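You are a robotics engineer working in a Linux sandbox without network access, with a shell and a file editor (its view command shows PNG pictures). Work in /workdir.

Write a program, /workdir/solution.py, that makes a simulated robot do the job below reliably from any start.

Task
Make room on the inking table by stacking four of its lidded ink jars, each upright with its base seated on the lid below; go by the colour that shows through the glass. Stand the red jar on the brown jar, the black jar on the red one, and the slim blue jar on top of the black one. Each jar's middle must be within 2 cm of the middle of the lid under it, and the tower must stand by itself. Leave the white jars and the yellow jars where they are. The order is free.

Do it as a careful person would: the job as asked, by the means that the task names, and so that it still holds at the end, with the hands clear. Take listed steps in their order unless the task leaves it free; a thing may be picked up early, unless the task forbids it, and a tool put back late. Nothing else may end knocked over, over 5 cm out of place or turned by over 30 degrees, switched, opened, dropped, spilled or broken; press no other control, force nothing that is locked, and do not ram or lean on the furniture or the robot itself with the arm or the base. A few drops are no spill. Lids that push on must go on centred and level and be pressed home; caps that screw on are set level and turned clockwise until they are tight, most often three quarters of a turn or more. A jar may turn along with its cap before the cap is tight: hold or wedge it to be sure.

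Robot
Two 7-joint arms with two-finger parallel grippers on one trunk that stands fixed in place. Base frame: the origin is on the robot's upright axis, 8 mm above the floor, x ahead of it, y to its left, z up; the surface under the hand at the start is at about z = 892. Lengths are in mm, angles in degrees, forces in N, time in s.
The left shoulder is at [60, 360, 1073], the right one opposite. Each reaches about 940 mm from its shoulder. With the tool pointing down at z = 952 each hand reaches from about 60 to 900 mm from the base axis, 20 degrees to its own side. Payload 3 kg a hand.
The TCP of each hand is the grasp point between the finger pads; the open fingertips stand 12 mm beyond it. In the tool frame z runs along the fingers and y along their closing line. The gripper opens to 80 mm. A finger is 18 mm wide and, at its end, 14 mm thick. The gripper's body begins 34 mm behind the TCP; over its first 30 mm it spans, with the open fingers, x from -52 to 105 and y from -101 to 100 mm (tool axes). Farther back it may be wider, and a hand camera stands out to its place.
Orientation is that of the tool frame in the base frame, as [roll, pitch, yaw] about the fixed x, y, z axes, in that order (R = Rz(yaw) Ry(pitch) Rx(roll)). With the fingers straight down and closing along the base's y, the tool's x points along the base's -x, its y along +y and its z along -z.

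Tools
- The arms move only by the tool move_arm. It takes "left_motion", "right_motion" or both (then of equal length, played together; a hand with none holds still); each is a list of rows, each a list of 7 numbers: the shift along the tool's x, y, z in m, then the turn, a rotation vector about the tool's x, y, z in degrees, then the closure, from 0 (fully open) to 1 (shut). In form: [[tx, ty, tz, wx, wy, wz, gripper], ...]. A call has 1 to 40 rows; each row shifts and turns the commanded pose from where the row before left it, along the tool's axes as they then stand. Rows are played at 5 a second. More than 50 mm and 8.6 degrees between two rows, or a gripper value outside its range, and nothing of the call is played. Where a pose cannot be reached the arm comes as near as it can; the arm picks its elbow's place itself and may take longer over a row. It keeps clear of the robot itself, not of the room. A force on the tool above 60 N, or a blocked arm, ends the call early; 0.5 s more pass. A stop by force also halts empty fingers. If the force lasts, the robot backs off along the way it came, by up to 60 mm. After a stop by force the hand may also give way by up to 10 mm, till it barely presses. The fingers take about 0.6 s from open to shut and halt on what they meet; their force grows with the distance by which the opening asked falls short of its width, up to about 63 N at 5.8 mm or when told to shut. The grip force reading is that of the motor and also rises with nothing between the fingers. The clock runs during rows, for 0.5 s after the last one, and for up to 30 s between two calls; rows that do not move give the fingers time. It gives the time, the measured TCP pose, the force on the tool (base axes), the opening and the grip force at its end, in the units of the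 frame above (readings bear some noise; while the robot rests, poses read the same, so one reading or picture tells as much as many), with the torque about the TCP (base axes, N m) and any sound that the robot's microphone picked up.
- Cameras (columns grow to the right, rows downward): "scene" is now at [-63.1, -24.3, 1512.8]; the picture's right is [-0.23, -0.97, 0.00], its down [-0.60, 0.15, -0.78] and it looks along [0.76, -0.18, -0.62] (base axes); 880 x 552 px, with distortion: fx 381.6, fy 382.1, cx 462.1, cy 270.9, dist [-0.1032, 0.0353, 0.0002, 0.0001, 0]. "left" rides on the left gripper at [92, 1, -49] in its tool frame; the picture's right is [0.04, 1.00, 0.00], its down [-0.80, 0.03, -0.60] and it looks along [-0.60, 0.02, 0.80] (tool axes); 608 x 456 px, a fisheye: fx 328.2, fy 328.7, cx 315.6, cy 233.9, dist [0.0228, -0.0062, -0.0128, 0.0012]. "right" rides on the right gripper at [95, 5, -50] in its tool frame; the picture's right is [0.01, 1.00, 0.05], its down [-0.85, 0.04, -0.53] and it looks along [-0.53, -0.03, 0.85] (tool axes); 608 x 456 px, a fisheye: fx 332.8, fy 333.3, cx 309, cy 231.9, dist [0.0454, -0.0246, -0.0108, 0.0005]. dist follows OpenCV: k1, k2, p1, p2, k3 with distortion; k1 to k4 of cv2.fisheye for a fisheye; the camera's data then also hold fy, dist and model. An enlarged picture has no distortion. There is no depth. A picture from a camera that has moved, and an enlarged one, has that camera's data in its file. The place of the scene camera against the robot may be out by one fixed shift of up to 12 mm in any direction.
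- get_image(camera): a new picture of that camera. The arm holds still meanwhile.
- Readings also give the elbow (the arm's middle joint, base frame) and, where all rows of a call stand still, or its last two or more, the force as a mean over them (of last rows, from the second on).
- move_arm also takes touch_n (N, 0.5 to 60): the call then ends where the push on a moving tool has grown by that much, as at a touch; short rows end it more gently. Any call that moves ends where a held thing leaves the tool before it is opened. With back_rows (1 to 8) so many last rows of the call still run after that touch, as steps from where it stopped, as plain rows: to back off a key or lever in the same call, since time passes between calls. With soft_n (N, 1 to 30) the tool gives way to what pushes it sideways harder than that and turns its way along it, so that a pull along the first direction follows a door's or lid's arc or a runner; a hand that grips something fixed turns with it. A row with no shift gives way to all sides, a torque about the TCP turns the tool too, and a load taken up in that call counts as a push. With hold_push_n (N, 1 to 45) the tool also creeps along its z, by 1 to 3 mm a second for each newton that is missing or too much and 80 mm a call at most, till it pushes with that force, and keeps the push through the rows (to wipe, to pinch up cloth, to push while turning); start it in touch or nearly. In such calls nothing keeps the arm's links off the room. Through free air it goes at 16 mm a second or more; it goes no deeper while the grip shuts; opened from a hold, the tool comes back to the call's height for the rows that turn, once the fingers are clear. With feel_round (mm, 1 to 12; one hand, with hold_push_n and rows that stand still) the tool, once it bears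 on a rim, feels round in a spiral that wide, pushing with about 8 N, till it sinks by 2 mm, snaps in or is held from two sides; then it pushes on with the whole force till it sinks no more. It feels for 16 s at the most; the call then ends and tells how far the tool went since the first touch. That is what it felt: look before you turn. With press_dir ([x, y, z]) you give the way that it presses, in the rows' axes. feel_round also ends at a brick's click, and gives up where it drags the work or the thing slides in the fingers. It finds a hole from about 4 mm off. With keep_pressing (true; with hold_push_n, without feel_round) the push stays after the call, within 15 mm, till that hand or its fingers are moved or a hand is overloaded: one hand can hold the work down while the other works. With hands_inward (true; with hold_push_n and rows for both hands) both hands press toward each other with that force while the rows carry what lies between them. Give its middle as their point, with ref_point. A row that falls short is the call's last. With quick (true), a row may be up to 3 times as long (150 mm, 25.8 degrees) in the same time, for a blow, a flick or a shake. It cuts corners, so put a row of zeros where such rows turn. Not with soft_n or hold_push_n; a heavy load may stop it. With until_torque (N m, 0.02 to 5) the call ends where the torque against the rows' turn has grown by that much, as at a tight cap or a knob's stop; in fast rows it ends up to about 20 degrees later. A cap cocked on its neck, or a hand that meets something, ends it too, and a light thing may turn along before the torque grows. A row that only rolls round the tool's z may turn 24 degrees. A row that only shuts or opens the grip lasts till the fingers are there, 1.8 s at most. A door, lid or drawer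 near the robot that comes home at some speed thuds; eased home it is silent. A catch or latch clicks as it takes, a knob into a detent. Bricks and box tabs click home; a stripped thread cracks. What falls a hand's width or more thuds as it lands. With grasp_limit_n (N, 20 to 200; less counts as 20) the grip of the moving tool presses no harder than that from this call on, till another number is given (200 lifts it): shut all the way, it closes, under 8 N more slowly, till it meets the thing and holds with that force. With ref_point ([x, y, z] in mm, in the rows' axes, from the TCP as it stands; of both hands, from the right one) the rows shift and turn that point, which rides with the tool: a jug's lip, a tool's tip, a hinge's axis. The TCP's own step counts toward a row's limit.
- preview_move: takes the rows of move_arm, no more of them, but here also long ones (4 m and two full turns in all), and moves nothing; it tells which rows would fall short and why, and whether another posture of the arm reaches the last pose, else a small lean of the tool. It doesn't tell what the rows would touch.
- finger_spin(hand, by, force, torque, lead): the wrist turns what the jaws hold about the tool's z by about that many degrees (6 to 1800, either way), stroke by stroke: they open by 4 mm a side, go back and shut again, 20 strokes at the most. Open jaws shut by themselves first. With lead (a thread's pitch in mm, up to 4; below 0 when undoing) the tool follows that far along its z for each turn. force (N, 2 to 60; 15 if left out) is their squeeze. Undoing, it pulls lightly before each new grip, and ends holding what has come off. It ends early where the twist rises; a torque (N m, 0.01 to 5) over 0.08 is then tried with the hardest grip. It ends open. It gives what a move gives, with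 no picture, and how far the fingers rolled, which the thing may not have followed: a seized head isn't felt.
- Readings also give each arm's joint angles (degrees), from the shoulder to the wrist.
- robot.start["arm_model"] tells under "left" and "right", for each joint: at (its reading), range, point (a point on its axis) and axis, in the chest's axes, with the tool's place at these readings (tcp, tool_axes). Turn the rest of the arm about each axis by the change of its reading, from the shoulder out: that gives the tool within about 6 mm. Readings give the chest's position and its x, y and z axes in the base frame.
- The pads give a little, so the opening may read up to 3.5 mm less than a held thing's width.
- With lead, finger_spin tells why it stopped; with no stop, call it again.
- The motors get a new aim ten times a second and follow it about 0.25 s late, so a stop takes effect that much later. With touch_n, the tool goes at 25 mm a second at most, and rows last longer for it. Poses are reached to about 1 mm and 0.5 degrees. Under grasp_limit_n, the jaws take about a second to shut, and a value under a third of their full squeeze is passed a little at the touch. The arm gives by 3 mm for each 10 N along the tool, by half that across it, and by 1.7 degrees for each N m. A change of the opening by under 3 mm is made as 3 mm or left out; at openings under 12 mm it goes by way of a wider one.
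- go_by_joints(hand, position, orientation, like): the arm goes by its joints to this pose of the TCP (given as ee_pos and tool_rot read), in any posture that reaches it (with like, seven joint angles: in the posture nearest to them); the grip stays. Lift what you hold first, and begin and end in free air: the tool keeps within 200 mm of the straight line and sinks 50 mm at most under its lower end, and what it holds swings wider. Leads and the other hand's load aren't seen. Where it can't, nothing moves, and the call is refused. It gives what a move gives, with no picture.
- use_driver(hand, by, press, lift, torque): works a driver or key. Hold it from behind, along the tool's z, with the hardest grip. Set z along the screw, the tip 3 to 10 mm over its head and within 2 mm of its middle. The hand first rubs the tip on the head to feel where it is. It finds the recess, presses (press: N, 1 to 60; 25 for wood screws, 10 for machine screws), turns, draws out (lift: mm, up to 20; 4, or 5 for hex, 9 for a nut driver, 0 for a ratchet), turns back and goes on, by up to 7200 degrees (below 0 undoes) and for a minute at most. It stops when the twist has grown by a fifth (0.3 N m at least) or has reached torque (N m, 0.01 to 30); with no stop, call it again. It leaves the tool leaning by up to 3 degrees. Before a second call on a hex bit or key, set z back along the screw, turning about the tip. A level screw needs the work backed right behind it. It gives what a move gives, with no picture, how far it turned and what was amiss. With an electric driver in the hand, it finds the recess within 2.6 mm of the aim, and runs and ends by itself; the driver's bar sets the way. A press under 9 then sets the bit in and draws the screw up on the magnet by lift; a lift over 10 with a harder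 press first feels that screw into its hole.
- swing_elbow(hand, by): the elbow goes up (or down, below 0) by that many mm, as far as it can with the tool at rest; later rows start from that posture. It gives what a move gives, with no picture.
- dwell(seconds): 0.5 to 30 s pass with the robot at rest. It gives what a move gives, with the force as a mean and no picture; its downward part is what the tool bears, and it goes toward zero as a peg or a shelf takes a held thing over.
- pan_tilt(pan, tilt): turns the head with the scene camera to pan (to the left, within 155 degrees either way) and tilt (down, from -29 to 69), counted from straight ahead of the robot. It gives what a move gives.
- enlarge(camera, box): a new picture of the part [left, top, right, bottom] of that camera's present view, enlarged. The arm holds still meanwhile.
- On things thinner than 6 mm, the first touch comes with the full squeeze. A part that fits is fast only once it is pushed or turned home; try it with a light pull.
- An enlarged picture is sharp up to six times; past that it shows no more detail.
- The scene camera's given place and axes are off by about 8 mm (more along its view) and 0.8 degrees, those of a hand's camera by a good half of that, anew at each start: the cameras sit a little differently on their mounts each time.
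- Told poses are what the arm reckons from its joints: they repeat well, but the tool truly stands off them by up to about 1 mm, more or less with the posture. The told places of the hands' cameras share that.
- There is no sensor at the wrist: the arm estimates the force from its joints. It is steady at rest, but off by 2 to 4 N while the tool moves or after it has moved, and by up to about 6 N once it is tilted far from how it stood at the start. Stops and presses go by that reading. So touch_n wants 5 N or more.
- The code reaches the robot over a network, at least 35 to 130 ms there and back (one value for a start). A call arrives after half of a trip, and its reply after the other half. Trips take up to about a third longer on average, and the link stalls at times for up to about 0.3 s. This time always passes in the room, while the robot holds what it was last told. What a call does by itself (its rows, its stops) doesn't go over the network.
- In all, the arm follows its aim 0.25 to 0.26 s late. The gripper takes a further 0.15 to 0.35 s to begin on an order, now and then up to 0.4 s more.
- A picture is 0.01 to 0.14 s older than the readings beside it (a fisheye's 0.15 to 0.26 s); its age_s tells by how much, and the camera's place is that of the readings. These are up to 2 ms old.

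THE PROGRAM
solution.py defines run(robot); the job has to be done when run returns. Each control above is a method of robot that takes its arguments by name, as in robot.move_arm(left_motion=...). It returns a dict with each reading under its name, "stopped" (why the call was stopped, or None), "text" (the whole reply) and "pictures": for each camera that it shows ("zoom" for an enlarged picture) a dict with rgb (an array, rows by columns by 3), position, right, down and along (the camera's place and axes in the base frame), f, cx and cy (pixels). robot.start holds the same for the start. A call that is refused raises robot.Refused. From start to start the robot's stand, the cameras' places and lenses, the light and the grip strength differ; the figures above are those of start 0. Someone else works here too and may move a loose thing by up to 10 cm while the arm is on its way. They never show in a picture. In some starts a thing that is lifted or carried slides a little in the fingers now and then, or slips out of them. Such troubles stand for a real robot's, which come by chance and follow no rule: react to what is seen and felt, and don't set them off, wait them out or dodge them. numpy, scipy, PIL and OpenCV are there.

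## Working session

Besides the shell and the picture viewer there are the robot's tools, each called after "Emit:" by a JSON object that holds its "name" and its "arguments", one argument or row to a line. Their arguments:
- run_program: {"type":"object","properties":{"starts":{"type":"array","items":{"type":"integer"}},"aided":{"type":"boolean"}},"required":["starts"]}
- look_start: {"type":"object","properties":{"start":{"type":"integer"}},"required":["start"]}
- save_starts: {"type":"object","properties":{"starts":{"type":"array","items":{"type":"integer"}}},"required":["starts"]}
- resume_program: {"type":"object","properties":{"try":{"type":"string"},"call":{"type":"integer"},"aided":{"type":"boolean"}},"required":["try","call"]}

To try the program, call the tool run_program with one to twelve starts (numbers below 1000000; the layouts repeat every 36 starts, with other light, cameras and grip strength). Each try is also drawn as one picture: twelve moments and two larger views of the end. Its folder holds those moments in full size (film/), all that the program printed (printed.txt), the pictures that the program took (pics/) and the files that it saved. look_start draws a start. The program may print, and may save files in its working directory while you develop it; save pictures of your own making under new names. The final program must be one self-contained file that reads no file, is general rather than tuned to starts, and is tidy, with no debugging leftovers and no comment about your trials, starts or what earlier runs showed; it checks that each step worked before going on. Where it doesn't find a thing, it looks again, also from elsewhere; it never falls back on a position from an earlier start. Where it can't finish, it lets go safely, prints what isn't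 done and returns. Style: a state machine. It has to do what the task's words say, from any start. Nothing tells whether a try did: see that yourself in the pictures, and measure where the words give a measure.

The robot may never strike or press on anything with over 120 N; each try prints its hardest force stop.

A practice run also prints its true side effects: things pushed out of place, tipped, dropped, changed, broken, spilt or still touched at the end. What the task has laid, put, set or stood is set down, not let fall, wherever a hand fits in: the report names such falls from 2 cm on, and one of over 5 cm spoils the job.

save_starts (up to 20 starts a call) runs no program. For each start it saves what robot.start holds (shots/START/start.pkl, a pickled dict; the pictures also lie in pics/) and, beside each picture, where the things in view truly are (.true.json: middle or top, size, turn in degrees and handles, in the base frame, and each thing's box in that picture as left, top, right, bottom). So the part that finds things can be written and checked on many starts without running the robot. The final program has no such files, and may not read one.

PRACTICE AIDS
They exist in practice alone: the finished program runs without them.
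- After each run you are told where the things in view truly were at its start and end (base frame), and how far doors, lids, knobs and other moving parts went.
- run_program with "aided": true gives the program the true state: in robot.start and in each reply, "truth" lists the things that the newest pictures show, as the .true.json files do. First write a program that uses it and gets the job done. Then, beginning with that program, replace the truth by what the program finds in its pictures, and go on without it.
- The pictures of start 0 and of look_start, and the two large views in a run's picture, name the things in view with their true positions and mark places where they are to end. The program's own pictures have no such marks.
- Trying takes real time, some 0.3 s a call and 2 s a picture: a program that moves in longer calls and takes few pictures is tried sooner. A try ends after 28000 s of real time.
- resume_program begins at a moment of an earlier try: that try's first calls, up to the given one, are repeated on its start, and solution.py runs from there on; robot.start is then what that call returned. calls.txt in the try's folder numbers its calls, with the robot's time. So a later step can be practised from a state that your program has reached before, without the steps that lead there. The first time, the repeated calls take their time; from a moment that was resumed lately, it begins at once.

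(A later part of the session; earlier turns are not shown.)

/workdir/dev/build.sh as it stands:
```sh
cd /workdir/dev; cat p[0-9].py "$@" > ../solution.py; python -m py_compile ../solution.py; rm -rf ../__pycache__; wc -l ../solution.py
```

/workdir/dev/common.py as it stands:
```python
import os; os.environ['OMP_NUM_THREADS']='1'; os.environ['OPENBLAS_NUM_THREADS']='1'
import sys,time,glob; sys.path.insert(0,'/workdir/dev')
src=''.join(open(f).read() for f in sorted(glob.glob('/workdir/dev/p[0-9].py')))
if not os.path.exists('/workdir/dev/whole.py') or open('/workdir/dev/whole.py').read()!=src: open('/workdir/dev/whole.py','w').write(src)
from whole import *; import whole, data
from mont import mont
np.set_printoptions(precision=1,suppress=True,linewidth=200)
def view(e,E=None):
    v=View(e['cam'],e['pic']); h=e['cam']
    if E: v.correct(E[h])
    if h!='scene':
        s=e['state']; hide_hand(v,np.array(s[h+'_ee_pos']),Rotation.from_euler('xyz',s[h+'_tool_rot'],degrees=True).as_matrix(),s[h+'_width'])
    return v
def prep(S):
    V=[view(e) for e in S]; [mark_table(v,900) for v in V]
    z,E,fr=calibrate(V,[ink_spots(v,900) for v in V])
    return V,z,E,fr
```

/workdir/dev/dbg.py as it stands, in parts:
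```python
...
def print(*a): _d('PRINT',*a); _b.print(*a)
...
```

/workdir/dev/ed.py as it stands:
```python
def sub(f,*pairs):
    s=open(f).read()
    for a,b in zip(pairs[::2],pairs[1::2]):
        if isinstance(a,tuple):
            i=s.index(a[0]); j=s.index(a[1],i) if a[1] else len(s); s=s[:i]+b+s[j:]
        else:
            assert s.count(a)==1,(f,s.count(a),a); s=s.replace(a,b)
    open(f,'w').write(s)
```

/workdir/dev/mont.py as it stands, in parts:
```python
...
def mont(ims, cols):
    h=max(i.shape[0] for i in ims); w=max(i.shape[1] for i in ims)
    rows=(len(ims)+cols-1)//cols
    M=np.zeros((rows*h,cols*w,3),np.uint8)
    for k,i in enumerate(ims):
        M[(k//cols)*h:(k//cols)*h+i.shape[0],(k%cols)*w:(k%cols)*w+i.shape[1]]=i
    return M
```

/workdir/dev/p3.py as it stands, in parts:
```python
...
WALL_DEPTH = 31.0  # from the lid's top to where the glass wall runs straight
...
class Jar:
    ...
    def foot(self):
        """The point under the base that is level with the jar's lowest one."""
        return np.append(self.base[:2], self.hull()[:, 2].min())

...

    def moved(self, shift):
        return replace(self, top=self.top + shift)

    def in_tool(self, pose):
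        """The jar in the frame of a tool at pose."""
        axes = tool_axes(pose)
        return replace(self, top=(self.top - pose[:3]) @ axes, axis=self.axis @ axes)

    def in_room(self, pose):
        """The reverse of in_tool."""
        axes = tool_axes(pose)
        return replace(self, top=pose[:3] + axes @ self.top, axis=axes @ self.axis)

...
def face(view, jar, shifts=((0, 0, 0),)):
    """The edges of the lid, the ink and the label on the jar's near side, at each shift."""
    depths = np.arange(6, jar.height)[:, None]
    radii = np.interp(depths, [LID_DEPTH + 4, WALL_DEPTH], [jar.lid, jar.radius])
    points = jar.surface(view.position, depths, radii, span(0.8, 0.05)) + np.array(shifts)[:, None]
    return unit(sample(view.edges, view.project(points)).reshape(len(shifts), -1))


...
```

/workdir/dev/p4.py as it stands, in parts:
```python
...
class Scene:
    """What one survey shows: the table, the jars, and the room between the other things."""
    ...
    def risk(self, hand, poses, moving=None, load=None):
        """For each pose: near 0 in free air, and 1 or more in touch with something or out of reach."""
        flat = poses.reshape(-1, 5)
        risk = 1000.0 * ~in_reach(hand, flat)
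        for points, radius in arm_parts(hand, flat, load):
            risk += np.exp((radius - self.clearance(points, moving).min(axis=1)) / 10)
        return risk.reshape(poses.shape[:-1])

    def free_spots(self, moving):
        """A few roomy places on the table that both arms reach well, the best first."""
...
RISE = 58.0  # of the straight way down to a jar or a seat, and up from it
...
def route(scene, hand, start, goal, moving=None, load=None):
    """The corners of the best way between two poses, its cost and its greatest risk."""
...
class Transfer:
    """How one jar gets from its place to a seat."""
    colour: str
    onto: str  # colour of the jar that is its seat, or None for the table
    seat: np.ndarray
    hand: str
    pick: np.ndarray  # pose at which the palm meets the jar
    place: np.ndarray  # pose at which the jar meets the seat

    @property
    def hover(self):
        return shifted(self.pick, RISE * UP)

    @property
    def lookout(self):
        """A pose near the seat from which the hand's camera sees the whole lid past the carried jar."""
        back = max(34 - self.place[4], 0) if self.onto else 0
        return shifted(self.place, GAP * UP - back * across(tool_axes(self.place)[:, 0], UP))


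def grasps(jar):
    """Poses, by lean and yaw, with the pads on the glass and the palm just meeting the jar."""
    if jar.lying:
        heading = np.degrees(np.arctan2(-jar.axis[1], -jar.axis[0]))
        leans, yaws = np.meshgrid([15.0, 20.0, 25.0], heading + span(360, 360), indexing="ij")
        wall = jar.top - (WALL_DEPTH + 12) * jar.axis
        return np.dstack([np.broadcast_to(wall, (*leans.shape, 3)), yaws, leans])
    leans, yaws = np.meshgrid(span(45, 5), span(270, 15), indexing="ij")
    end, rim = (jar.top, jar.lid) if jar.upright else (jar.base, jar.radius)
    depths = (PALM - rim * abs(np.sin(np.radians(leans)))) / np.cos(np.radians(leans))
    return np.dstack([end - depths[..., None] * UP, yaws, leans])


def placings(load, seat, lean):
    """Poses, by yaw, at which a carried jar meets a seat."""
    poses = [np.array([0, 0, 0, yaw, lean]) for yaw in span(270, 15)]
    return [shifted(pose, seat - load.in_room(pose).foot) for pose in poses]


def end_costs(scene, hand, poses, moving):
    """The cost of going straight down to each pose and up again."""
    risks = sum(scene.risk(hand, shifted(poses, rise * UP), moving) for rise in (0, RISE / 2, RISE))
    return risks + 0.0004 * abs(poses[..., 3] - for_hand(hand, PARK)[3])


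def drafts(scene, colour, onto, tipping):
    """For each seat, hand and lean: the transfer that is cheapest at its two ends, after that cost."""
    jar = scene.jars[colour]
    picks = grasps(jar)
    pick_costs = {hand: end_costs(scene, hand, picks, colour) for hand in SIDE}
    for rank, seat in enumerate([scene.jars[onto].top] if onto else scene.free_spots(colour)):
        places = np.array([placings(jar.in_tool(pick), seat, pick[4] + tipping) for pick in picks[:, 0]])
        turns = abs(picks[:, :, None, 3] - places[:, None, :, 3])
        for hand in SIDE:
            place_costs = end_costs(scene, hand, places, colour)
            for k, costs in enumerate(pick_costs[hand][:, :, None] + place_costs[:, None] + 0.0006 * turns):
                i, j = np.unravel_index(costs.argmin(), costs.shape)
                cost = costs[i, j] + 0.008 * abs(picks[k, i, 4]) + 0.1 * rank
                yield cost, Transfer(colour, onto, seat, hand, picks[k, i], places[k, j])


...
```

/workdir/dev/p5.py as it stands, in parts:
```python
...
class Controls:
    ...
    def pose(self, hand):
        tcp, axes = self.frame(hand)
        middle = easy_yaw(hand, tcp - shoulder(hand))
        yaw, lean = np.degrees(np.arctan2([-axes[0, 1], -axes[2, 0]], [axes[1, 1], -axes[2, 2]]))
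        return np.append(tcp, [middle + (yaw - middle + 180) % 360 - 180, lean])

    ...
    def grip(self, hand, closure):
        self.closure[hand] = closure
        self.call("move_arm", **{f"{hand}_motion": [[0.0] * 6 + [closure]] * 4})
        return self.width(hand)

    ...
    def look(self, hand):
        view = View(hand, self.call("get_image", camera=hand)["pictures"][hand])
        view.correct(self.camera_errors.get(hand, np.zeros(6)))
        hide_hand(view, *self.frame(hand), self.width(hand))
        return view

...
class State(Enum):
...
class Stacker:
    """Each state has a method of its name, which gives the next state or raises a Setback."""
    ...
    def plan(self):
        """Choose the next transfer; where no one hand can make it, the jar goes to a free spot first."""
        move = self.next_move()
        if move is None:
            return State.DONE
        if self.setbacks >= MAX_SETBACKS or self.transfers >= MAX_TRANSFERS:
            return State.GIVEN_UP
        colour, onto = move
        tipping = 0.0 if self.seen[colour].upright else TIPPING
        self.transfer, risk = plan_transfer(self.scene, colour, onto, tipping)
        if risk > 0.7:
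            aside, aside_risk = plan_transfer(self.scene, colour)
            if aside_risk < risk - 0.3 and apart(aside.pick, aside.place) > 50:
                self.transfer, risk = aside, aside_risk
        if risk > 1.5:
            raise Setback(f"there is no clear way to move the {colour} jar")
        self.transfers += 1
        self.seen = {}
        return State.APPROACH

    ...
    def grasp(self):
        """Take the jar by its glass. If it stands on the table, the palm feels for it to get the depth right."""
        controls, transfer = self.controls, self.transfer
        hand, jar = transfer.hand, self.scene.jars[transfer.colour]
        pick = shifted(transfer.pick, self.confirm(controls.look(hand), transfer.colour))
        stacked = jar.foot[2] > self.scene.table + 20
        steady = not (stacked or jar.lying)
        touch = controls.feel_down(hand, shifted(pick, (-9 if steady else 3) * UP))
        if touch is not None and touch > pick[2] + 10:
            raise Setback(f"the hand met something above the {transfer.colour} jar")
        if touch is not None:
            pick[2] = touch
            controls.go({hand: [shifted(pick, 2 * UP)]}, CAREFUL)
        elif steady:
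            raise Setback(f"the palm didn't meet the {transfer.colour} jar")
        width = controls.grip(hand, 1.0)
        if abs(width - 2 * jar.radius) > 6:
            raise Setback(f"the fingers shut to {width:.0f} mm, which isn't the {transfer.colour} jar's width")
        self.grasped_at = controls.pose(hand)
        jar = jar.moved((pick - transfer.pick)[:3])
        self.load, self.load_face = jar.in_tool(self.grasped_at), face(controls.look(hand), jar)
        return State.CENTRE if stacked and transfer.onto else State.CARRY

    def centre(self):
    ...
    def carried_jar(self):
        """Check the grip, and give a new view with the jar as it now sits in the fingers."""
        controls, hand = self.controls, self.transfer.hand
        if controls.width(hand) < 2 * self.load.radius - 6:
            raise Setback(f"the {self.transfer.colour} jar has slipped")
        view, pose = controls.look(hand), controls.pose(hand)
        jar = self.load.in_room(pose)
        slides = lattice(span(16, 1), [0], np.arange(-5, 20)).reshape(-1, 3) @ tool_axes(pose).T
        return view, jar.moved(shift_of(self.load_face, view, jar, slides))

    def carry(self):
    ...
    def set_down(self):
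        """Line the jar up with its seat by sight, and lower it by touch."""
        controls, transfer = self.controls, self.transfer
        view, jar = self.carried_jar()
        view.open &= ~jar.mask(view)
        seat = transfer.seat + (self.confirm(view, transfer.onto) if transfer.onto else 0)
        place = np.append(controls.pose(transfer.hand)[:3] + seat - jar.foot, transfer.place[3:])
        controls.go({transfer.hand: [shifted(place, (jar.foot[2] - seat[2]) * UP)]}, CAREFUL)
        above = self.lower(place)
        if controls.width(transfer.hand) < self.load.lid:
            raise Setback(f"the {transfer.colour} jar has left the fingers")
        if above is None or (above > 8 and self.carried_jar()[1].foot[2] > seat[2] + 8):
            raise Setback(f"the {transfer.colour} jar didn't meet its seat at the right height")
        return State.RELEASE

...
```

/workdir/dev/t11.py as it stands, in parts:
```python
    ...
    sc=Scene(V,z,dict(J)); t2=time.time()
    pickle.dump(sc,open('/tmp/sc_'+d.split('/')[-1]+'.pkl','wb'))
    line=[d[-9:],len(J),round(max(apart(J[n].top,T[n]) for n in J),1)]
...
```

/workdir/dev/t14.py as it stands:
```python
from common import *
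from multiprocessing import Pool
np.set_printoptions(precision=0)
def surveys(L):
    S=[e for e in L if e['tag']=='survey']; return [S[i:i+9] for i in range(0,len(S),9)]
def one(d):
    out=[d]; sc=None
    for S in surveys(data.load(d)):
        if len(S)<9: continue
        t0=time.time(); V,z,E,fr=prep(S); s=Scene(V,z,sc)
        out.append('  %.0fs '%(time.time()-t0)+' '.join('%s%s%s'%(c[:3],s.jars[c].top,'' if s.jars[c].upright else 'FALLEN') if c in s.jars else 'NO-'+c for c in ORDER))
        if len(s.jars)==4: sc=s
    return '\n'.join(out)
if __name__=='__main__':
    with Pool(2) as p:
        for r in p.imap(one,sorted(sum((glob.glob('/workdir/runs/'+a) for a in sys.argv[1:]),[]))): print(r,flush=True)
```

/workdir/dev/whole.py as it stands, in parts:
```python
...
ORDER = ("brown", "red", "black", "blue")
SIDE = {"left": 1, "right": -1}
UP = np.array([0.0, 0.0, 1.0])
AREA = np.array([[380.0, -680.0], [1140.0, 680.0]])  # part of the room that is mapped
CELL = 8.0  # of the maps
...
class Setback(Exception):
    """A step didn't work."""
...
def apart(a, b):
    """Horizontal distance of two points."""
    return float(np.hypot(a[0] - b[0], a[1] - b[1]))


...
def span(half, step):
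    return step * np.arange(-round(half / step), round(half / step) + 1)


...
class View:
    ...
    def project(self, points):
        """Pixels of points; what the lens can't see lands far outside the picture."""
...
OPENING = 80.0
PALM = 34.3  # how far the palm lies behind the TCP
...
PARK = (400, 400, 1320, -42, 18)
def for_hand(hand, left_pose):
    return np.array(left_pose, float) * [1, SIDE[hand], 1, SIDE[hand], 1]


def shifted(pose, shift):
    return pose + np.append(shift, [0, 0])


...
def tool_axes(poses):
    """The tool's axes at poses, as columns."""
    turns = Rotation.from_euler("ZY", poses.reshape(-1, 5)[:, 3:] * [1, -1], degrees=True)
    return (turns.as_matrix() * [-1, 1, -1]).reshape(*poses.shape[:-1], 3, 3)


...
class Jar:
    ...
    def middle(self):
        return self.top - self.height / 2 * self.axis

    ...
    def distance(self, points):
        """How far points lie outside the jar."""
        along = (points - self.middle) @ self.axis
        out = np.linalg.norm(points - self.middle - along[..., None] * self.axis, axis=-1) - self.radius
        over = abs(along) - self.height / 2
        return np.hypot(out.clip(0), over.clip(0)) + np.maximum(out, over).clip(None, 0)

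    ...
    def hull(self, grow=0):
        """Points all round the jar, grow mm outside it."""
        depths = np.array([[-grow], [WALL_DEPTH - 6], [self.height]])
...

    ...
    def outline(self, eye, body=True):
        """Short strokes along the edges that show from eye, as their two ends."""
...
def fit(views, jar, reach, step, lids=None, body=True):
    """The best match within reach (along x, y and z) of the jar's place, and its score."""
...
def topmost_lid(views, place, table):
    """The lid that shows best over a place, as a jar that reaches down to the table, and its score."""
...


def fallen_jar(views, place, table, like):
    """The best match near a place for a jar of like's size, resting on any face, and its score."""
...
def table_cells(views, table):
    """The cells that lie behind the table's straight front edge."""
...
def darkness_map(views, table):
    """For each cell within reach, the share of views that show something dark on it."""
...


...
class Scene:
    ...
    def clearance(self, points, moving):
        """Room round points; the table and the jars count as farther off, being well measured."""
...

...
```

View /workdir/runs/014_start74/film.png

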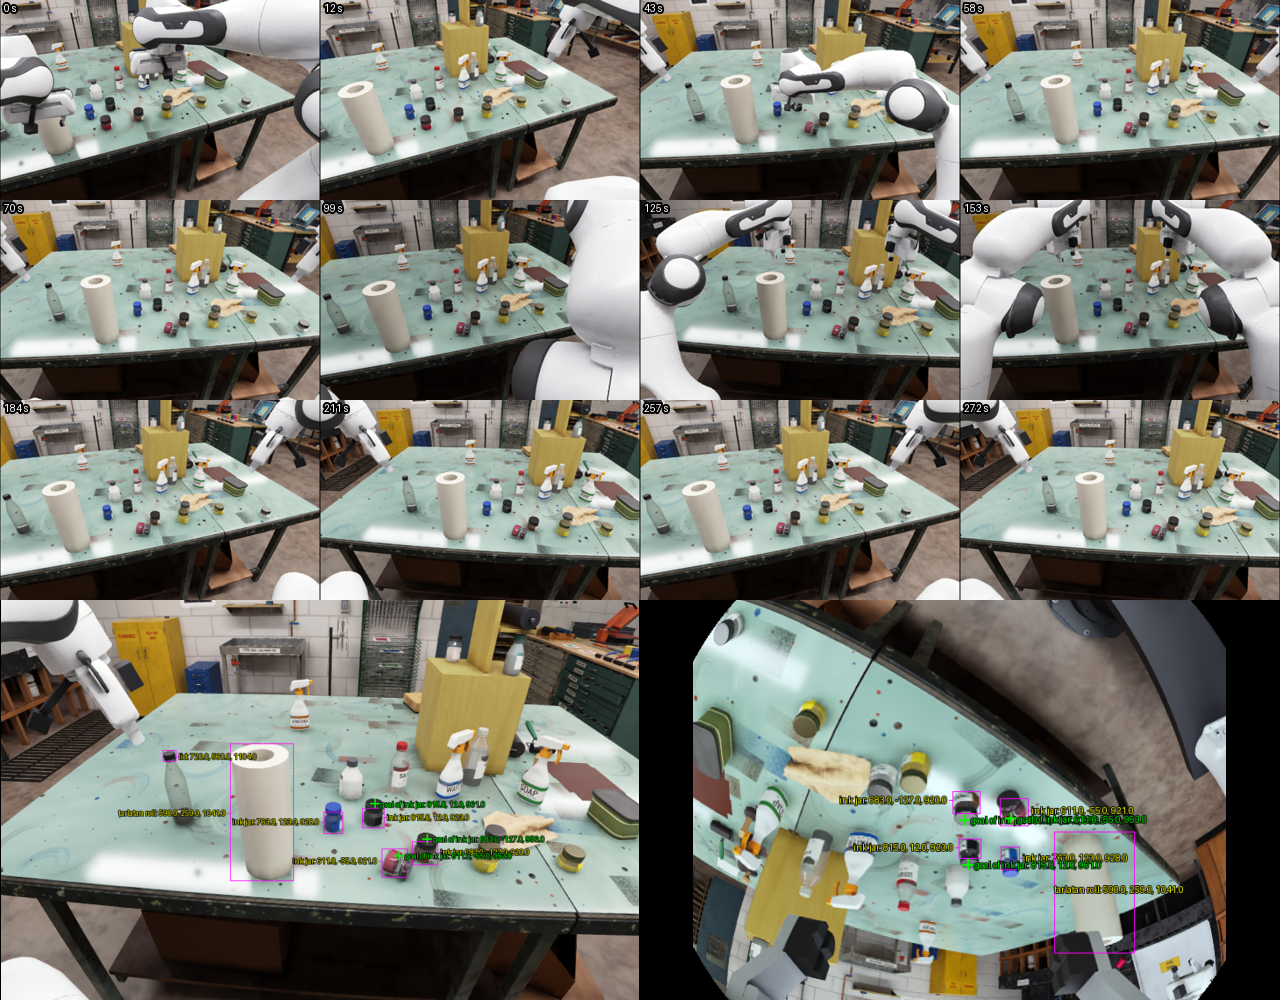

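```bash
cd /workdir/dev; cat > e1.py <<'EOF'
from ed import sub
sub('p3.py','''    def moved(self, shift):''','''    @property
    def width(self):
        """Its size along y; in a tool's frame, that is between the fingers."""
        return self.height if abs(self.axis[1]) > 0.7 else 2 * self.radius

    def moved(self, shift):''')
sub('p4.py',('def grasps(jar):',None),
'''def grasps(jar):
    """Poses with the pads on the jar and the palm just meeting it; those of one row hold it alike."""
    if jar.lying:
        heading = np.degrees(np.arctan2(-jar.axis[1], -jar.axis[0]))
        wall = jar.top - (WALL_DEPTH + 12) * jar.axis
        holds = {0: wall, 90: jar.middle, 180: wall, -90: jar.middle}
        return np.array([[[*point, heading + turn + whole, lean] for whole in span(360, 360)]
                         for turn, point in holds.items() for lean in span(25, 5)])
    leans, yaws = np.meshgrid(span(45, 5), span(270, 15), indexing="ij")
    end, rim = (jar.top, jar.lid) if jar.upright else (jar.base, jar.radius)
    depths = (PALM - rim * abs(np.sin(np.radians(leans)))) / np.cos(np.radians(leans))
    return np.dstack([end - depths[..., None] * UP, yaws, leans])


def placings(load, seat, lean):
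    """Poses, by yaw, at which a carried jar meets a seat."""
    poses = [np.array([0, 0, 0, yaw, lean]) for yaw in span(270, 15)]
    return np.array([shifted(pose, seat - load.in_room(pose).foot) for pose in poses])


def end_costs(scene, hand, poses, moving):
    """The cost of going straight down to each pose and up again."""
    risks = sum(scene.risk(hand, shifted(poses, rise * UP), moving) for rise in (0, RISE / 2, RISE))
    return risks + 0.0004 * abs(poses[..., 3] - for_hand(hand, PARK)[3])


def drafts(scene, colour, onto, tipping):
    """For each hold, seat and hand: the least cost of a transfer's two ends, and that transfer."""
    jar = scene.jars[colour]
    seats = [scene.jars[onto].top] if onto else scene.free_spots(colour)
    for picks in grasps(jar):
        load, lean = jar.in_tool(picks[0]), picks[0, 4]
        if tipping and load.in_room(picks[0] + [0, 0, 0, 0, tipping]).axis[2] < jar.axis[2] + 0.5:
            continue
        hold_cost = 0.008 * abs(lean) + np.exp((load.width - OPENING) / 10)
        pick_costs = {hand: hold_cost + end_costs(scene, hand, picks, colour) for hand in SIDE}
        for rank, seat in enumerate(seats):
            places = placings(load, seat, lean + tipping)
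            turns = abs(picks[:, None, 3] - places[:, 3])
            lid_away = (tool_axes(places) @ load.axis)[:, 0]  # with its lid near, it is easier to stand up
            for hand in SIDE:
                place_costs = end_costs(scene, hand, places, colour) + 0.1 * rank + 0.5 * lid_away
                costs = pick_costs[hand][:, None] + place_costs + 0.0006 * turns
                i, j = np.unravel_index(costs.argmin(), costs.shape)
                yield costs[i, j], Transfer(colour, onto, seat, hand, picks[i], places[j])


def plan_transfer(scene, colour, onto=None, tipping=0.0):
    """The safest way to put a jar on another, or else on a free spot, and its greatest risk."""
    plans = [(np.inf, None, np.inf)]
    for cost, transfer in sorted(drafts(scene, colour, onto, tipping), key=lambda draft: draft[0])[:8]:
        hand, load = transfer.hand, scene.jars[colour].in_tool(transfer.pick)
        _, going, going_risk = route(scene, hand, for_hand(hand, PARK), transfer.hover)
        _, carrying, carrying_risk = route(scene, hand, transfer.hover, transfer.lookout, colour, load)
        end_risks = scene.risk(hand, np.array([transfer.pick, transfer.place]), colour)
        plans.append((cost + 0.3 * (going + carrying), transfer, max(going_risk, carrying_risk, *end_risks)))
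    return min(plans, key=lambda plan: plan[0])[1:]
''')
sub('p5.py','apart(aside.pick, aside.place) > 50','abs(aside.place - aside.pick).max() > 50',
('        width = controls.grip(hand, 1.0)\n','        return State.CENTRE if'),
'''        width = controls.grip(hand, 1.0)
        self.grasped_at = controls.pose(hand)
        jar = jar.moved((pick - transfer.pick)[:3])
        load = jar.in_tool(self.grasped_at)
        if abs(width - load.width) > 6:
            raise Setback(f"the fingers shut to {width:.0f} mm, not to the {transfer.colour} jar's width")
        self.load, self.load_face = load, face(controls.look(hand), jar)
''',
'controls.width(hand) < 2 * self.load.radius - 6','controls.width(hand) < self.load.width - 6',
'''        jar = self.load.in_room(pose)
        slides''','''        jar = self.load.in_room(pose)
        if not self.scene.jars[self.transfer.colour].upright:
            return view, jar
        slides''',
'''        if above is None or (above > 8 and self.carried_jar()[1].foot[2] > seat[2] + 8):''',
'''        if above is None or (transfer.onto and above > 8 and self.carried_jar()[1].foot[2] > seat[2] + 8):''')
EOF
python e1.py; cat > t24.py <<'EOF'
from t14 import *
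import pickle
def scenes(d):
    f='/tmp/sc_'+d+'.pkl'
    if not os.path.exists(f):
        o=[]; sc=None
        for S in surveys(data.load('/workdir/runs/'+d)):
            V,z,E,fr=prep(S); sc=Scene(V,z,sc); o.append(sc)
            if not all(j.upright for j in sc.jars.values()): break
        pickle.dump(o,open(f,'wb'))
    return pickle.load(open(f,'rb'))
def play(sc,verbose=False):
    st=Stacker.__new__(Stacker); st.scene=sc; st.setbacks=st.transfers=st.centrings=0; out=[]
    while not all(j.upright for j in sc.jars.values()) and len(out)<4:
        st.seen=dict(sc.jars); t0=time.time()
        try: st.plan()
        except Setback: return out+['FAIL']
        t=st.transfer; j=sc.jars[t.colour].in_tool(t.pick); w=j.width; j=j.in_room(t.place)
        if verbose: print(t,w,'%.1fs'%(time.time()-t0))
        out.append('%s%.0f/%.1f'%(t.hand[0],w,sc.risk(t.hand,np.array([t.pick,t.place]),t.colour).max()))
        if j.upright: j=replace(j,axis=UP,top=j.foot+j.height*UP)
        sc.jars[t.colour]=j
    return out
def f(d): return play(scenes(d)[-1],True)
if __name__=='__main__':
    with Pool(2) as p: print(p.map(f,['014_start55','014_start74']))
EOF
python -c "import common"; python t24.py | sed 's/array//g'
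```

```text
Transfer(colour='blue', onto=None, seat=([596.,  16., 899.]), hand='left', pick=([743., 140., 924., -99.,   0.]), place=([ 564.,   16.,  924., -180.,    0.])) 50.739999999999995 9.0s
Transfer(colour='blue', onto=None, seat=([700.,  48., 899.]), hand='left', pick=([564.,  16., 924.,   0.,  10.]), place=([695.,  39., 937.,  60., -62.])) 50.739999999999995 2.4s
Transfer(colour='red', onto=None, seat=([620., -24., 893.]), hand='left', pick=([611., -57., 923., -21.,   5.]), place=([591., -32., 923., -75.,   5.])) 60.39999997615814 9.3s
Transfer(colour='red', onto=None, seat=([620., -24., 893.]), hand='right', pick=([603., -29., 923.,  15.,  20.]), place=([625., -27., 918., 150., -52.])) 60.18 2.6s
[['l51/0.0', 'l51/0.1'], ['l60/0.1', 'r60/0.2']]
```

```bash
cd /workdir/dev; cat > t25.py <<'EOF'
from t24 import *
import copy
def g(d):
    rng=np.random.default_rng(len(d)+int(d[9:])); out=[]
    for k,sc0 in enumerate(scenes(d)[:3]):
        c=ORDER[k+1]
        for _ in range(4):
            while True:
                sc=copy.deepcopy(sc0); j=sc.jars[c]; a=rng.uniform(0,6.28); ax=np.array([np.cos(a),np.sin(a),0])
                m=j.base+max(rng.uniform(-.3,1),0)*(sc.jars['brown'].base-j.base)+np.append(rng.normal(0,45,2),j.radius)
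                n=replace(j,axis=ax,top=m+ax*j.height/2)
                if min(o.distance(n.hull()).min() for q,o in sc.jars.items() if q!=c)>1 and sc.clearance(m[None]+[0,0,10],c)[0]>35: break
            sc.jars[c]=n; r=play(sc)
            out.append((len(r) if r[-1]!='FAIL' else 9,d,c,m,int(np.degrees(a)),r,{q:int(apart(m,o.top)) for q,o in sc.jars.items() if q!=c}))
    return out
if __name__=='__main__':
    with Pool(2) as p: R=sum(p.map(g,['014_start51','014_start86','014_start73','014_start75','014_start77','014_start79','008_start2','008_start6']),[])
    print(np.bincount([r[0] for r in R]))
    for r in R:
        if r[0]>2: print(*r[1:])
EOF
(python t25.py > /tmp/t25.txt 2>&1 &); sh build.sh dbg.py
```

```text
1211 ../solution.py
```

Emit:
{"name": "run_program", "arguments": {
  "starts": [55,74],
  "aided": true
}}

```text
start 55: the program ran to its end; ended at 542 s after 278 calls; force stops 7, the hardest at 90 N; side effects: table jar8 tipped; picture: runs/015_start55/film.png
truly, at the start (base frame, mm): ink jar middle [649.0, 85.0, 928.0], turned 13.0 degrees; ink jar middle [676.0, -77.0, 928.0], turned -6.0 degrees; ink jar middle [811.0, 39.0, 930.0], turned -13.0 degrees; ink jar middle [766.0, 168.0, 935.0], turned 12.0 degrees; lid middle [655.0, -244.0, 964.0], turned 18.0 degrees; lid middle [676.0, -77.0, 954.0], turned -6.0 degrees; ink jar middle [655.0, -244.0, 933.0], turned 18.0 degrees; lid middle [649.0, 85.0, 954.0], turned 13.0 degrees; lid middle [728.0, -279.0, 959.0], turned -17.0 degrees; lid middle [766.0, 168.0, 969.0], turned 12.0 degrees; ink jar middle [728.0, -279.0, 930.0], turned -17.0 degrees; lid middle [719.0, 585.0, 1124.0], turned -40.0 degrees; lid middle [811.0, 39.0, 959.0], turned -13.0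 degrees; drawing ink bottle middle [719.0, 585.0, 1014.0], turned -40.0 degrees; lid middle [688.0, -472.0, 944.0], turned 30.0 degrees
truly, at the end (base frame, mm): ink jar middle [676.0, -76.0, 989.0], turned 13.0 degrees; ink jar middle [676.0, -77.0, 928.0], turned -6.0 degrees; ink jar middle [578.0, -8.0, 929.0], turned -31.0 degrees; ink jar middle [766.0, 168.0, 935.0], turned 12.0 degrees; lid middle [719.0, 585.0, 1124.0], turned -40.0 degrees
truly, parts that move: water spray bottle trigger turns from 0 (shut) to 20 (open) degrees: -0 at the start, -0 to -0 on the way, -0 at the end
CARRY: the black jar has slipped
PLAN: there is no clear way to move the black jar
APPROACH: the left hand fell short of its goal (stopped in row 15 (left hand): the force on the tool passed its limit at 80 N (the readings are from after the stop); the commanded pose is now the measured one)
APPROACH: the left hand fell short of its goal (stopped in row 16 (left hand): the force on the tool passed its limit at 88 N (the readings are from after the stop); the commanded pose is now the measured one)
APPROACH: the left hand fell short of its goal (stopped in row 16 (left hand): the force on the tool passed its limit at 75 N (the readings are from after the stop); the commanded pose is now the measured one)
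APPROACH: the left hand fell short of its goal (stopped in row 15 (left hand): the force on the tool passed its limit at 60 N (the readings are from after the stop); the commanded pose is now the measured one)
APPROACH: the left hand fell short of its goal (stopped in row 16 (left hand): the force on the tool passed its limit at 86 N (the readings are from after the stop); the commanded pose is now the measured one)
APPROACH: the left hand fell short of its goal (stopped in row 16 (left hand): the force on the tool passed its limit at 90 N (the readings are from after the stop); the commanded pose is now the measured one)
APPROACH: the left hand fell short of its goal (stopped in row 15 (left hand): the force on the tool passed its limit at 73 N (the readings are from after the stop); the commanded pose is now the measured one)
Done: the red jar stands on the brown one, 1 mm off its middle.
Not done: the black jar wasn't seen standing centred on the red one.
Not done: the blue jar wasn't seen standing centred on the black one.

start 74: the program ran to its end; ended at 209 s after 128 calls; force stops 0; side effects: none; picture: runs/015_start74/film.png
truly, at the start (base frame, mm): ink jar middle [661.0, 42.0, 920.0], turned 11.0 degrees; ink jar middle [683.0, -127.0, 920.0], turned -18.0 degrees; ink jar middle [815.0, 12.0, 923.0], turned 26.0 degrees; ink jar middle [763.0, 123.0, 928.0], turned 18.0 degrees; tarlatan roll middle [590.0, 259.0, 1041.0], turned -89.0 degrees; lid middle [671.0, -275.0, 956.0], turned 19.0 degrees; lid middle [683.0, -127.0, 946.0], turned -18.0 degrees; lid middle [661.0, 42.0, 946.0], turned 11.0 degrees; ink jar middle [671.0, -275.0, 925.0], turned 19.0 degrees; lid middle [745.0, -308.0, 951.0], turned -15.0 degrees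; lid middle [763.0, 123.0, 961.0], turned 18.0 degrees; ink jar middle [745.0, -308.0, 923.0], turned -15.0 degrees; lid middle [814.0, 12.0, 951.0], turned 26.0 degrees
truly, at the end (base frame, mm): ink jar middle [684.0, -126.0, 982.0], turned 56.0 degrees; ink jar middle [683.0, -127.0, 920.0], turned -18.0 degrees; ink jar middle [685.0, -126.0, 1046.0], turned -16.0 degrees; ink jar middle [684.0, -126.0, 1117.0], turned 1.0 degrees; tarlatan roll middle [590.0, 259.0, 1041.0], turned -89.0 degrees; lid middle [720.0, 560.0, 1104.0], turned 39.0 degrees; lid middle [684.0, -126.0, 1151.0], turned 1.0 degrees
truly, parts that move: water spray bottle trigger turns from 0 (shut) to 20 (open) degrees: -0 at the start, -0 to -0 on the way, -0 at the end
Done: the red jar stands on the brown one, 2 mm off its middle.
Done: the black jar stands on the red one, 2 mm off its middle.
Done: the blue jar stands on the black one, 2 mm off its middle.
```

```bash
cd /workdir/runs/015_start55; grep -A22 "no clear way" dbg.txt | grep -v -E "calibrate|standing" | sed 's/array//g' | cut -c1-230 | head -24; grep -B5 "no clear way" dbg.txt | sed 's/array//g' | cut -c1-230; grep -n "" calls.txt | sed -n '88,104p' | cut -c1-150; cat /tmp/t25.txt
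```

```text
PRINT PLAN: there is no clear way to move the black jar
STATE survey 222.3
   fallen_jars -> {'black': [717.  584.  900.9] [  0.   0. -10.] r25.0 h65.0}
STATE plan 258.3
   plan_transfer -> (Transfer(colour='black', onto=None, seat=([580. , 400. , 899.9]), hand='left', pick=([717. , 584. , 938.3,   0. ,  15. ]), place=([553.7, 400. , 935.2,   0. , -57. ])), np.float64(0.10575739373501074))
STATE approach 258.3
    280.0 left 18 [ 719.2  582.4 1101.6   -0.2   15.2] F [1.8, 0.7, 2.0] w 80.2 0.0 elb [-26.3  96.3 -23.8] stopped in row 15 (left hand): the force on the tool passed its limit  
PRINT APPROACH: the left hand fell short of its goal (stopped in row 15 (left hand): the force on the tool passed its limit at 80 N (the readings are from after the stop); the commanded pose is now the measured one)
STATE withdraw 280.0
    281.6 left 5 [ 719.4  582.1 1159.6   -0.2   15.2] F [1.2, 0.8, 1.3] w 80.2 0.1 elb [-22.9  86.3 -20.3]  
    285.4 left 15 [ 399.4  400.6 1318.4  -42.3   18. ] F [1.7, 0.8, 0.3] w 80.2 0.1 elb [ 19.6 235.9 -57. ]  
STATE survey 285.4
   fallen_jars -> {'black': [716.  584.  899.4] [  0.   0. -10.] r25.0 h65.0}
STATE plan 301.5
   plan_transfer -> (Transfer(colour='black', onto=None, seat=([572. , 392. , 898.4]), hand='left', pick=([716. , 584. , 936.8,   0. ,  15. ]), place=([545.7, 392. , 933.7,   0. , -57. ])), np.float64(0.1057573937349794))
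STATE approach 301.5
    321.1 left 18 [ 719.7  587.4 1102.2    0.2   16.4] F [-0.2, 1.3, 5.6] w 80.2 0.1 elb [-27.2  89.4 -20.2] stopped in row 16 (left hand): the force on the tool passed its limit  
PRINT APPROACH: the left hand fell short of its goal (stopped in row 16 (left hand): the force on the tool passed its limit at 88 N (the readings are from after the stop); the commanded pose is now the measured one)
STATE withdraw 321.1
   standing_jars -> {'red': [ 675.2  -77.  1021.4]  r25.0 h60.4, 'brown': [674.2 -77.  960.9]  r25.0 h60.6, 'blue': [766.2 168.6 975.8]  r21.5 h75.6}
   fallen_jars -> {'black': [559.8 -38.1 930.6] [-5.  -8.7  0. ] r25.0 h65.0}
STATE plan 222.3
   plan_transfer -> (Transfer(colour='black', onto=None, seat=([596. ,  16. , 900.2]), hand='right', pick=([581.2,  -0.9, 930.6,  60. ,   5. ]), place=([599.4,  10.1, 930.2, 120. , -67. ])), np.float64(4.6882740879515605))
   plan_transfer -> (Transfer(colour='black', onto=None, seat=([596. ,  16. , 900.2]), hand='left', pick=([576. , -10. , 930.6, -30. ,   0. ]), place=([564.6,   7.6, 929.6, -75. ,   0. ])), np.float64(0.13487722951291034))
PRINT PLAN: there is no clear way to move the black jar
88:88 171.3 s move_arm
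89:89 177.5 s move_arm
90:90 177.6 s get_image
91:91 179.2 s move_arm
92:92 179.3 s get_image
93:93 186.4 s move_arm
94:94 186.5 s get_image
95:95 187.7 s move_arm
96:96 192.4 s move_arm
97:97 192.5 s get_image
98:98 194.3 s move_arm
99:99 196.1 s move_arm
100:100 197.9 s move_arm
101:101 199.3 s move_arm
102:102 199.4 s get_image
103:103 201.2 s move_arm
104:104 205.4 s move_arm
[ 0 41 42  1  0  0  0  0  0 12]
014_start51 red [ 608. -229.  933.] 249 ['FAIL'] {'blue': 335, 'black': 232, 'brown': 79}
014_start51 blue [775. 126. 928.] 116 ['FAIL'] {'black': 320, 'red': 318, 'brown': 318}
014_start86 blue [643. 124. 918.] 118 ['FAIL'] {'black': 294, 'red': 294, 'brown': 294}
014_start73 black [ 832. -176.  927.] 111 ['FAIL'] {'red': 238, 'brown': 238, 'blue': 236}
014_start73 blue [ 617. -133.  922.] 142 ['FAIL'] {'black': 56, 'red': 58, 'brown': 59}
014_start77 blue [ 692. -186.  927.] 34 ['r75/0.7', 'l51/0.1', 'r51/0.1'] {'black': 84, 'red': 84, 'brown': 85}
014_start79 red [654. -43. 928.] 11 ['FAIL'] {'blue': 67, 'black': 157, 'brown': 208}
014_start79 black [ 701. -190.  929.] 51 ['FAIL'] {'red': 104, 'brown': 105, 'blue': 160}
014_start79 black [ 680. -131.  930.] 75 ['FAIL'] {'red': 133, 'brown': 135, 'blue': 108}
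014_start79 blue [ 609. -160.  925.] 172 ['FAIL'] {'black': 88, 'red': 88, 'brown': 89}
008_start2 black [842. -10. 921.] 150 ['FAIL'] {'red': 196, 'brown': 197, 'blue': 155}
008_start2 black [776.  21. 921.] 288 ['FAIL'] {'red': 174, 'brown': 174, 'blue': 103}
008_start2 blue [ 741. -104.  919.] 316 ['FAIL'] {'black': 61, 'red': 61, 'brown': 63}
```

View /workdir/runs/015_start55/film.png

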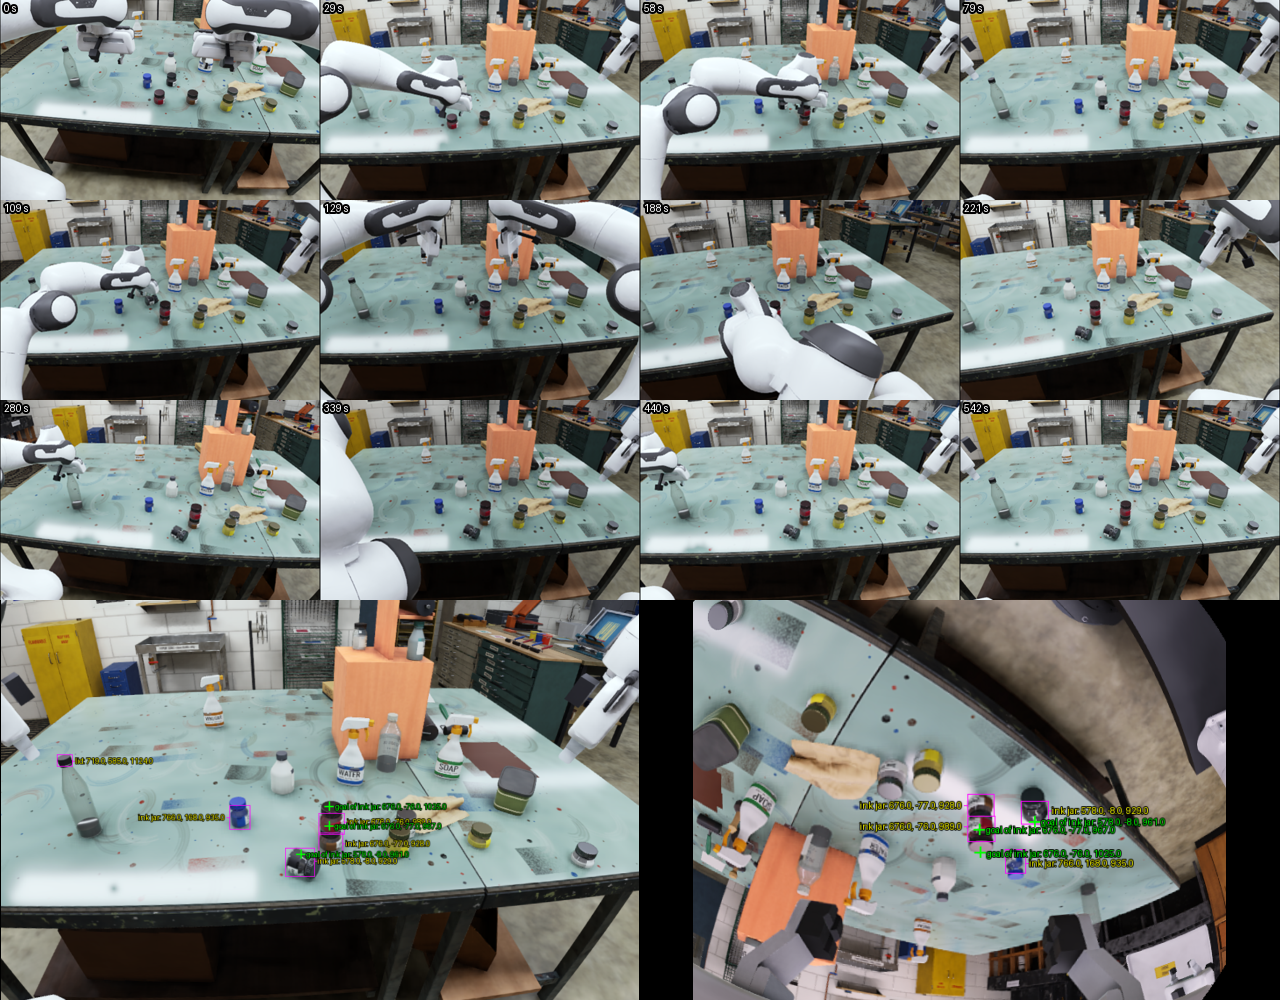

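```bash
cd /workdir/runs/015_start55; grep -m1 -A42 "fallen_jars" dbg.txt | grep -v -E "calibrate|standing|^STATE" | sed 's/array//g; s/elb \[[^]]*\]//; s/\.0,/,/g' | cut -c1-200 | head -28; cd /workdir/dev; cat > t26.py <<'EOF'
from t14 import *
np.set_printoptions(precision=2)
L=data.load('/workdir/runs/015_start55'); SS=surveys(L); ims=[]
for k in range(5):
    V,z,E,fr=prep(SS[k]); dk=darkness_map(V,z)*table_cells(V,z); i,j=((np.array([719,585])-AREA[0])/CELL).astype(int)
    l,s=topmost_lid(V,np.array([719,585.]),z); print(k,dk[i-5:i+6,j-5:j+6].max(),l.top,s)
    if k in(2,3):
        like=Jar(np.zeros(3),UP,25,65); f,s=fallen_jar(V,np.array([[800,45.],[578,-8]][k-2]),z,like); print(f.middle,f.axis,s,fit(V,replace(f,top=f.base,axis=-f.axis),(12,12,1),1)[1])
        for v,e in zip(V,SS[k]):
            im=cv2.resize(np.uint8(e['pic']['rgb'])[...,::-1],None,fx=2,fy=2)
            for q in v.project(f.outline(v.position)[0]): cv2.circle(im,(int(2*q[0]+1),int(2*q[1]+1)),1,(0,255,0),-1)
            c=v.project(f.middle[None])[0]*2; ims.append(cv2.getRectSubPix(im,(160,160),(float(c[0]),float(c[1]))))
cv2.imwrite('m0.png',mont(ims,9))
EOF
python t26.py
```

```text
   fallen_jars -> {'black': [860.2 -35.1 931.2] [ 5.  -8.7  0. ] r25.0 h65.0}
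   plan_transfer -> (Transfer(colour='black', onto=None, seat=([708. ,  40. , 900.7]), hand='right', pick=([838.8,   2.1, 931.2, 120. ,  15. ]), place=([713.9,  36.6, 930.7, 150. , -57. ])), np.float6
   plan_transfer -> (Transfer(colour='black', onto=None, seat=([596. ,  16. , 900.7]), hand='right', pick=([844. ,  -7. , 931.2,  30. ,  25. ]), place=([579.8, -12.1, 930.1, -30. ,  25. ])), np.float6
    164.3 right 24 [845.1  -8.9 988.3  29.9  24.9] F [1.9, 0, -0.4] w 80.2 0.1   
   pic 35 right [([676, -76, 989.0], 0), ([676, -77, 928.0], 0), ([843, -6, 929.0], 90), ([766, 168, 935.0], 0)]
   fit 0.5 [-4.  0.  0.]
   confirm -> [-0.6  0.3  0. ]
    171.3 right 31 [844.3  -5.6 934.9  29.9  24.8] F [0.1, -1.7, 0.7] w 80.2 0.1   
    177.5 right 4 [843.8  -5.7 934.7  29.9  25. ] F [-0.2, -1.9, -0.1] w 66.5 49.8   
   pic 36 right [([676, -76, 989.0], 0), ([676, -77, 928.0], 0), ([843, -5, 929.0], 90), ([766, 168, 935.0], 0)]
    179.2 right 5 [844.   -5.4 988.8  29.9  25. ] F [-0.9, -1.3, -2.1] w 66.5 50.0   
   pic 37 right [([676, -76, 989.0], 0), ([676, -77, 928.0], 0), ([843, -5, 983.0], 90), ([766, 168, 935.0], 0)]
    186.4 right 32 [579.1 -12.7 969.1 -30.   25.2] F [-1.3, -0.7, -0.6] w 66.5 50.1   
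   pic 38 right [([676, -76, 989.0], 0), ([676, -77, 928.0], 0), ([579, -11, 963.0], 90), ([766, 168, 935.0], 0)]
    187.7 right 3 [580.8 -11.5 969.4 -30.   25.2] F [-0.9, -1.1, -0.8] w 66.5 49.8   
    192.4 right 27 [581.5 -10.8 935.  -30.   24.8] F [0.5, 0, 1.1] w 66.5 50.2  stopped in row 20 (right hand): the force on the tool changed by as mu 
   lower -> 1.339450113431326
   pic 39 right [([676, -76, 989.0], 0), ([676, -77, 928.0], 0), ([582, -10, 929.0], 90), ([766, 168, 935.0], 0)]
    194.3 right 4 [581.4 -11.3 935.  -30.   24.8] F [0.6, -0.2, 0.6] w 70.3 0.1   
    196.1 right 4 [581.4 -11.3 935.  -30.   24.8] F [0.6, -0.3, 0.8] w 74.5 0.0   
    197.9 right 4 [581.4 -11.3 935.  -30.   24.8] F [0.5, -0.4, 0.7] w 80.2 0.2   
    199.3 right 4 [581.4 -11.3 935.  -30.   24.8] F [0.6, -0.3, 0.7] w 80.2 0.0   
   pic 40 right [([676, -76, 989.0], 0), ([676, -77, 928.0], 0), ([578, -8, 929.0], 90), ([766, 168, 935.0], 0)]
   slide [-2.9  0.5 -1.3] like 0.40 0.31
    201.2 right 5 [581.4 -10.9 992.8 -30.   24.8] F [0.7, -2.3, 0.6] w 80.2 0.0   
    205.4 right 18 [ 402.  -399.2 1322.5   42.    17.5] F [1.2, -0.7, 0.0] w 80.2 0.0   
   fallen_jars -> {'black': [559.8 -38.1 930.6] [-5.  -8.7  0. ] r25.0 h65.0}
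   plan_transfer -> (Transfer(colour='black', onto=None, seat=([596. ,  16. , 900.2]), hand='right', pick=([581.2,  -0.9, 930.6,  60. ,   5. ]), place=([599.4,  10.1, 930.2, 120. , -67. ])), np.float6
0 0.83736736 [713.8  579.8  941.71] 0.24738529798420072
1 0.8382092 [714.6  579.   941.91] 0.24376862438012523
2 0.83708084 [ 717.6   591.   1134.17] 0.20688983069525824
[814.    48.   930.86] [ 0.45 -0.89  0.  ] 0.21642501626098365 0.09262783049839979
3 0.82864475 [ 715.2   588.6  1133.91] 0.2113795492384169
[576.   -10.   930.56] [-0.5  -0.87  0.  ] 0.6084267577232673 0.4581396342718113
4 0.82159996 [ 718.4   588.6  1132.02] 0.30907149844699433
```

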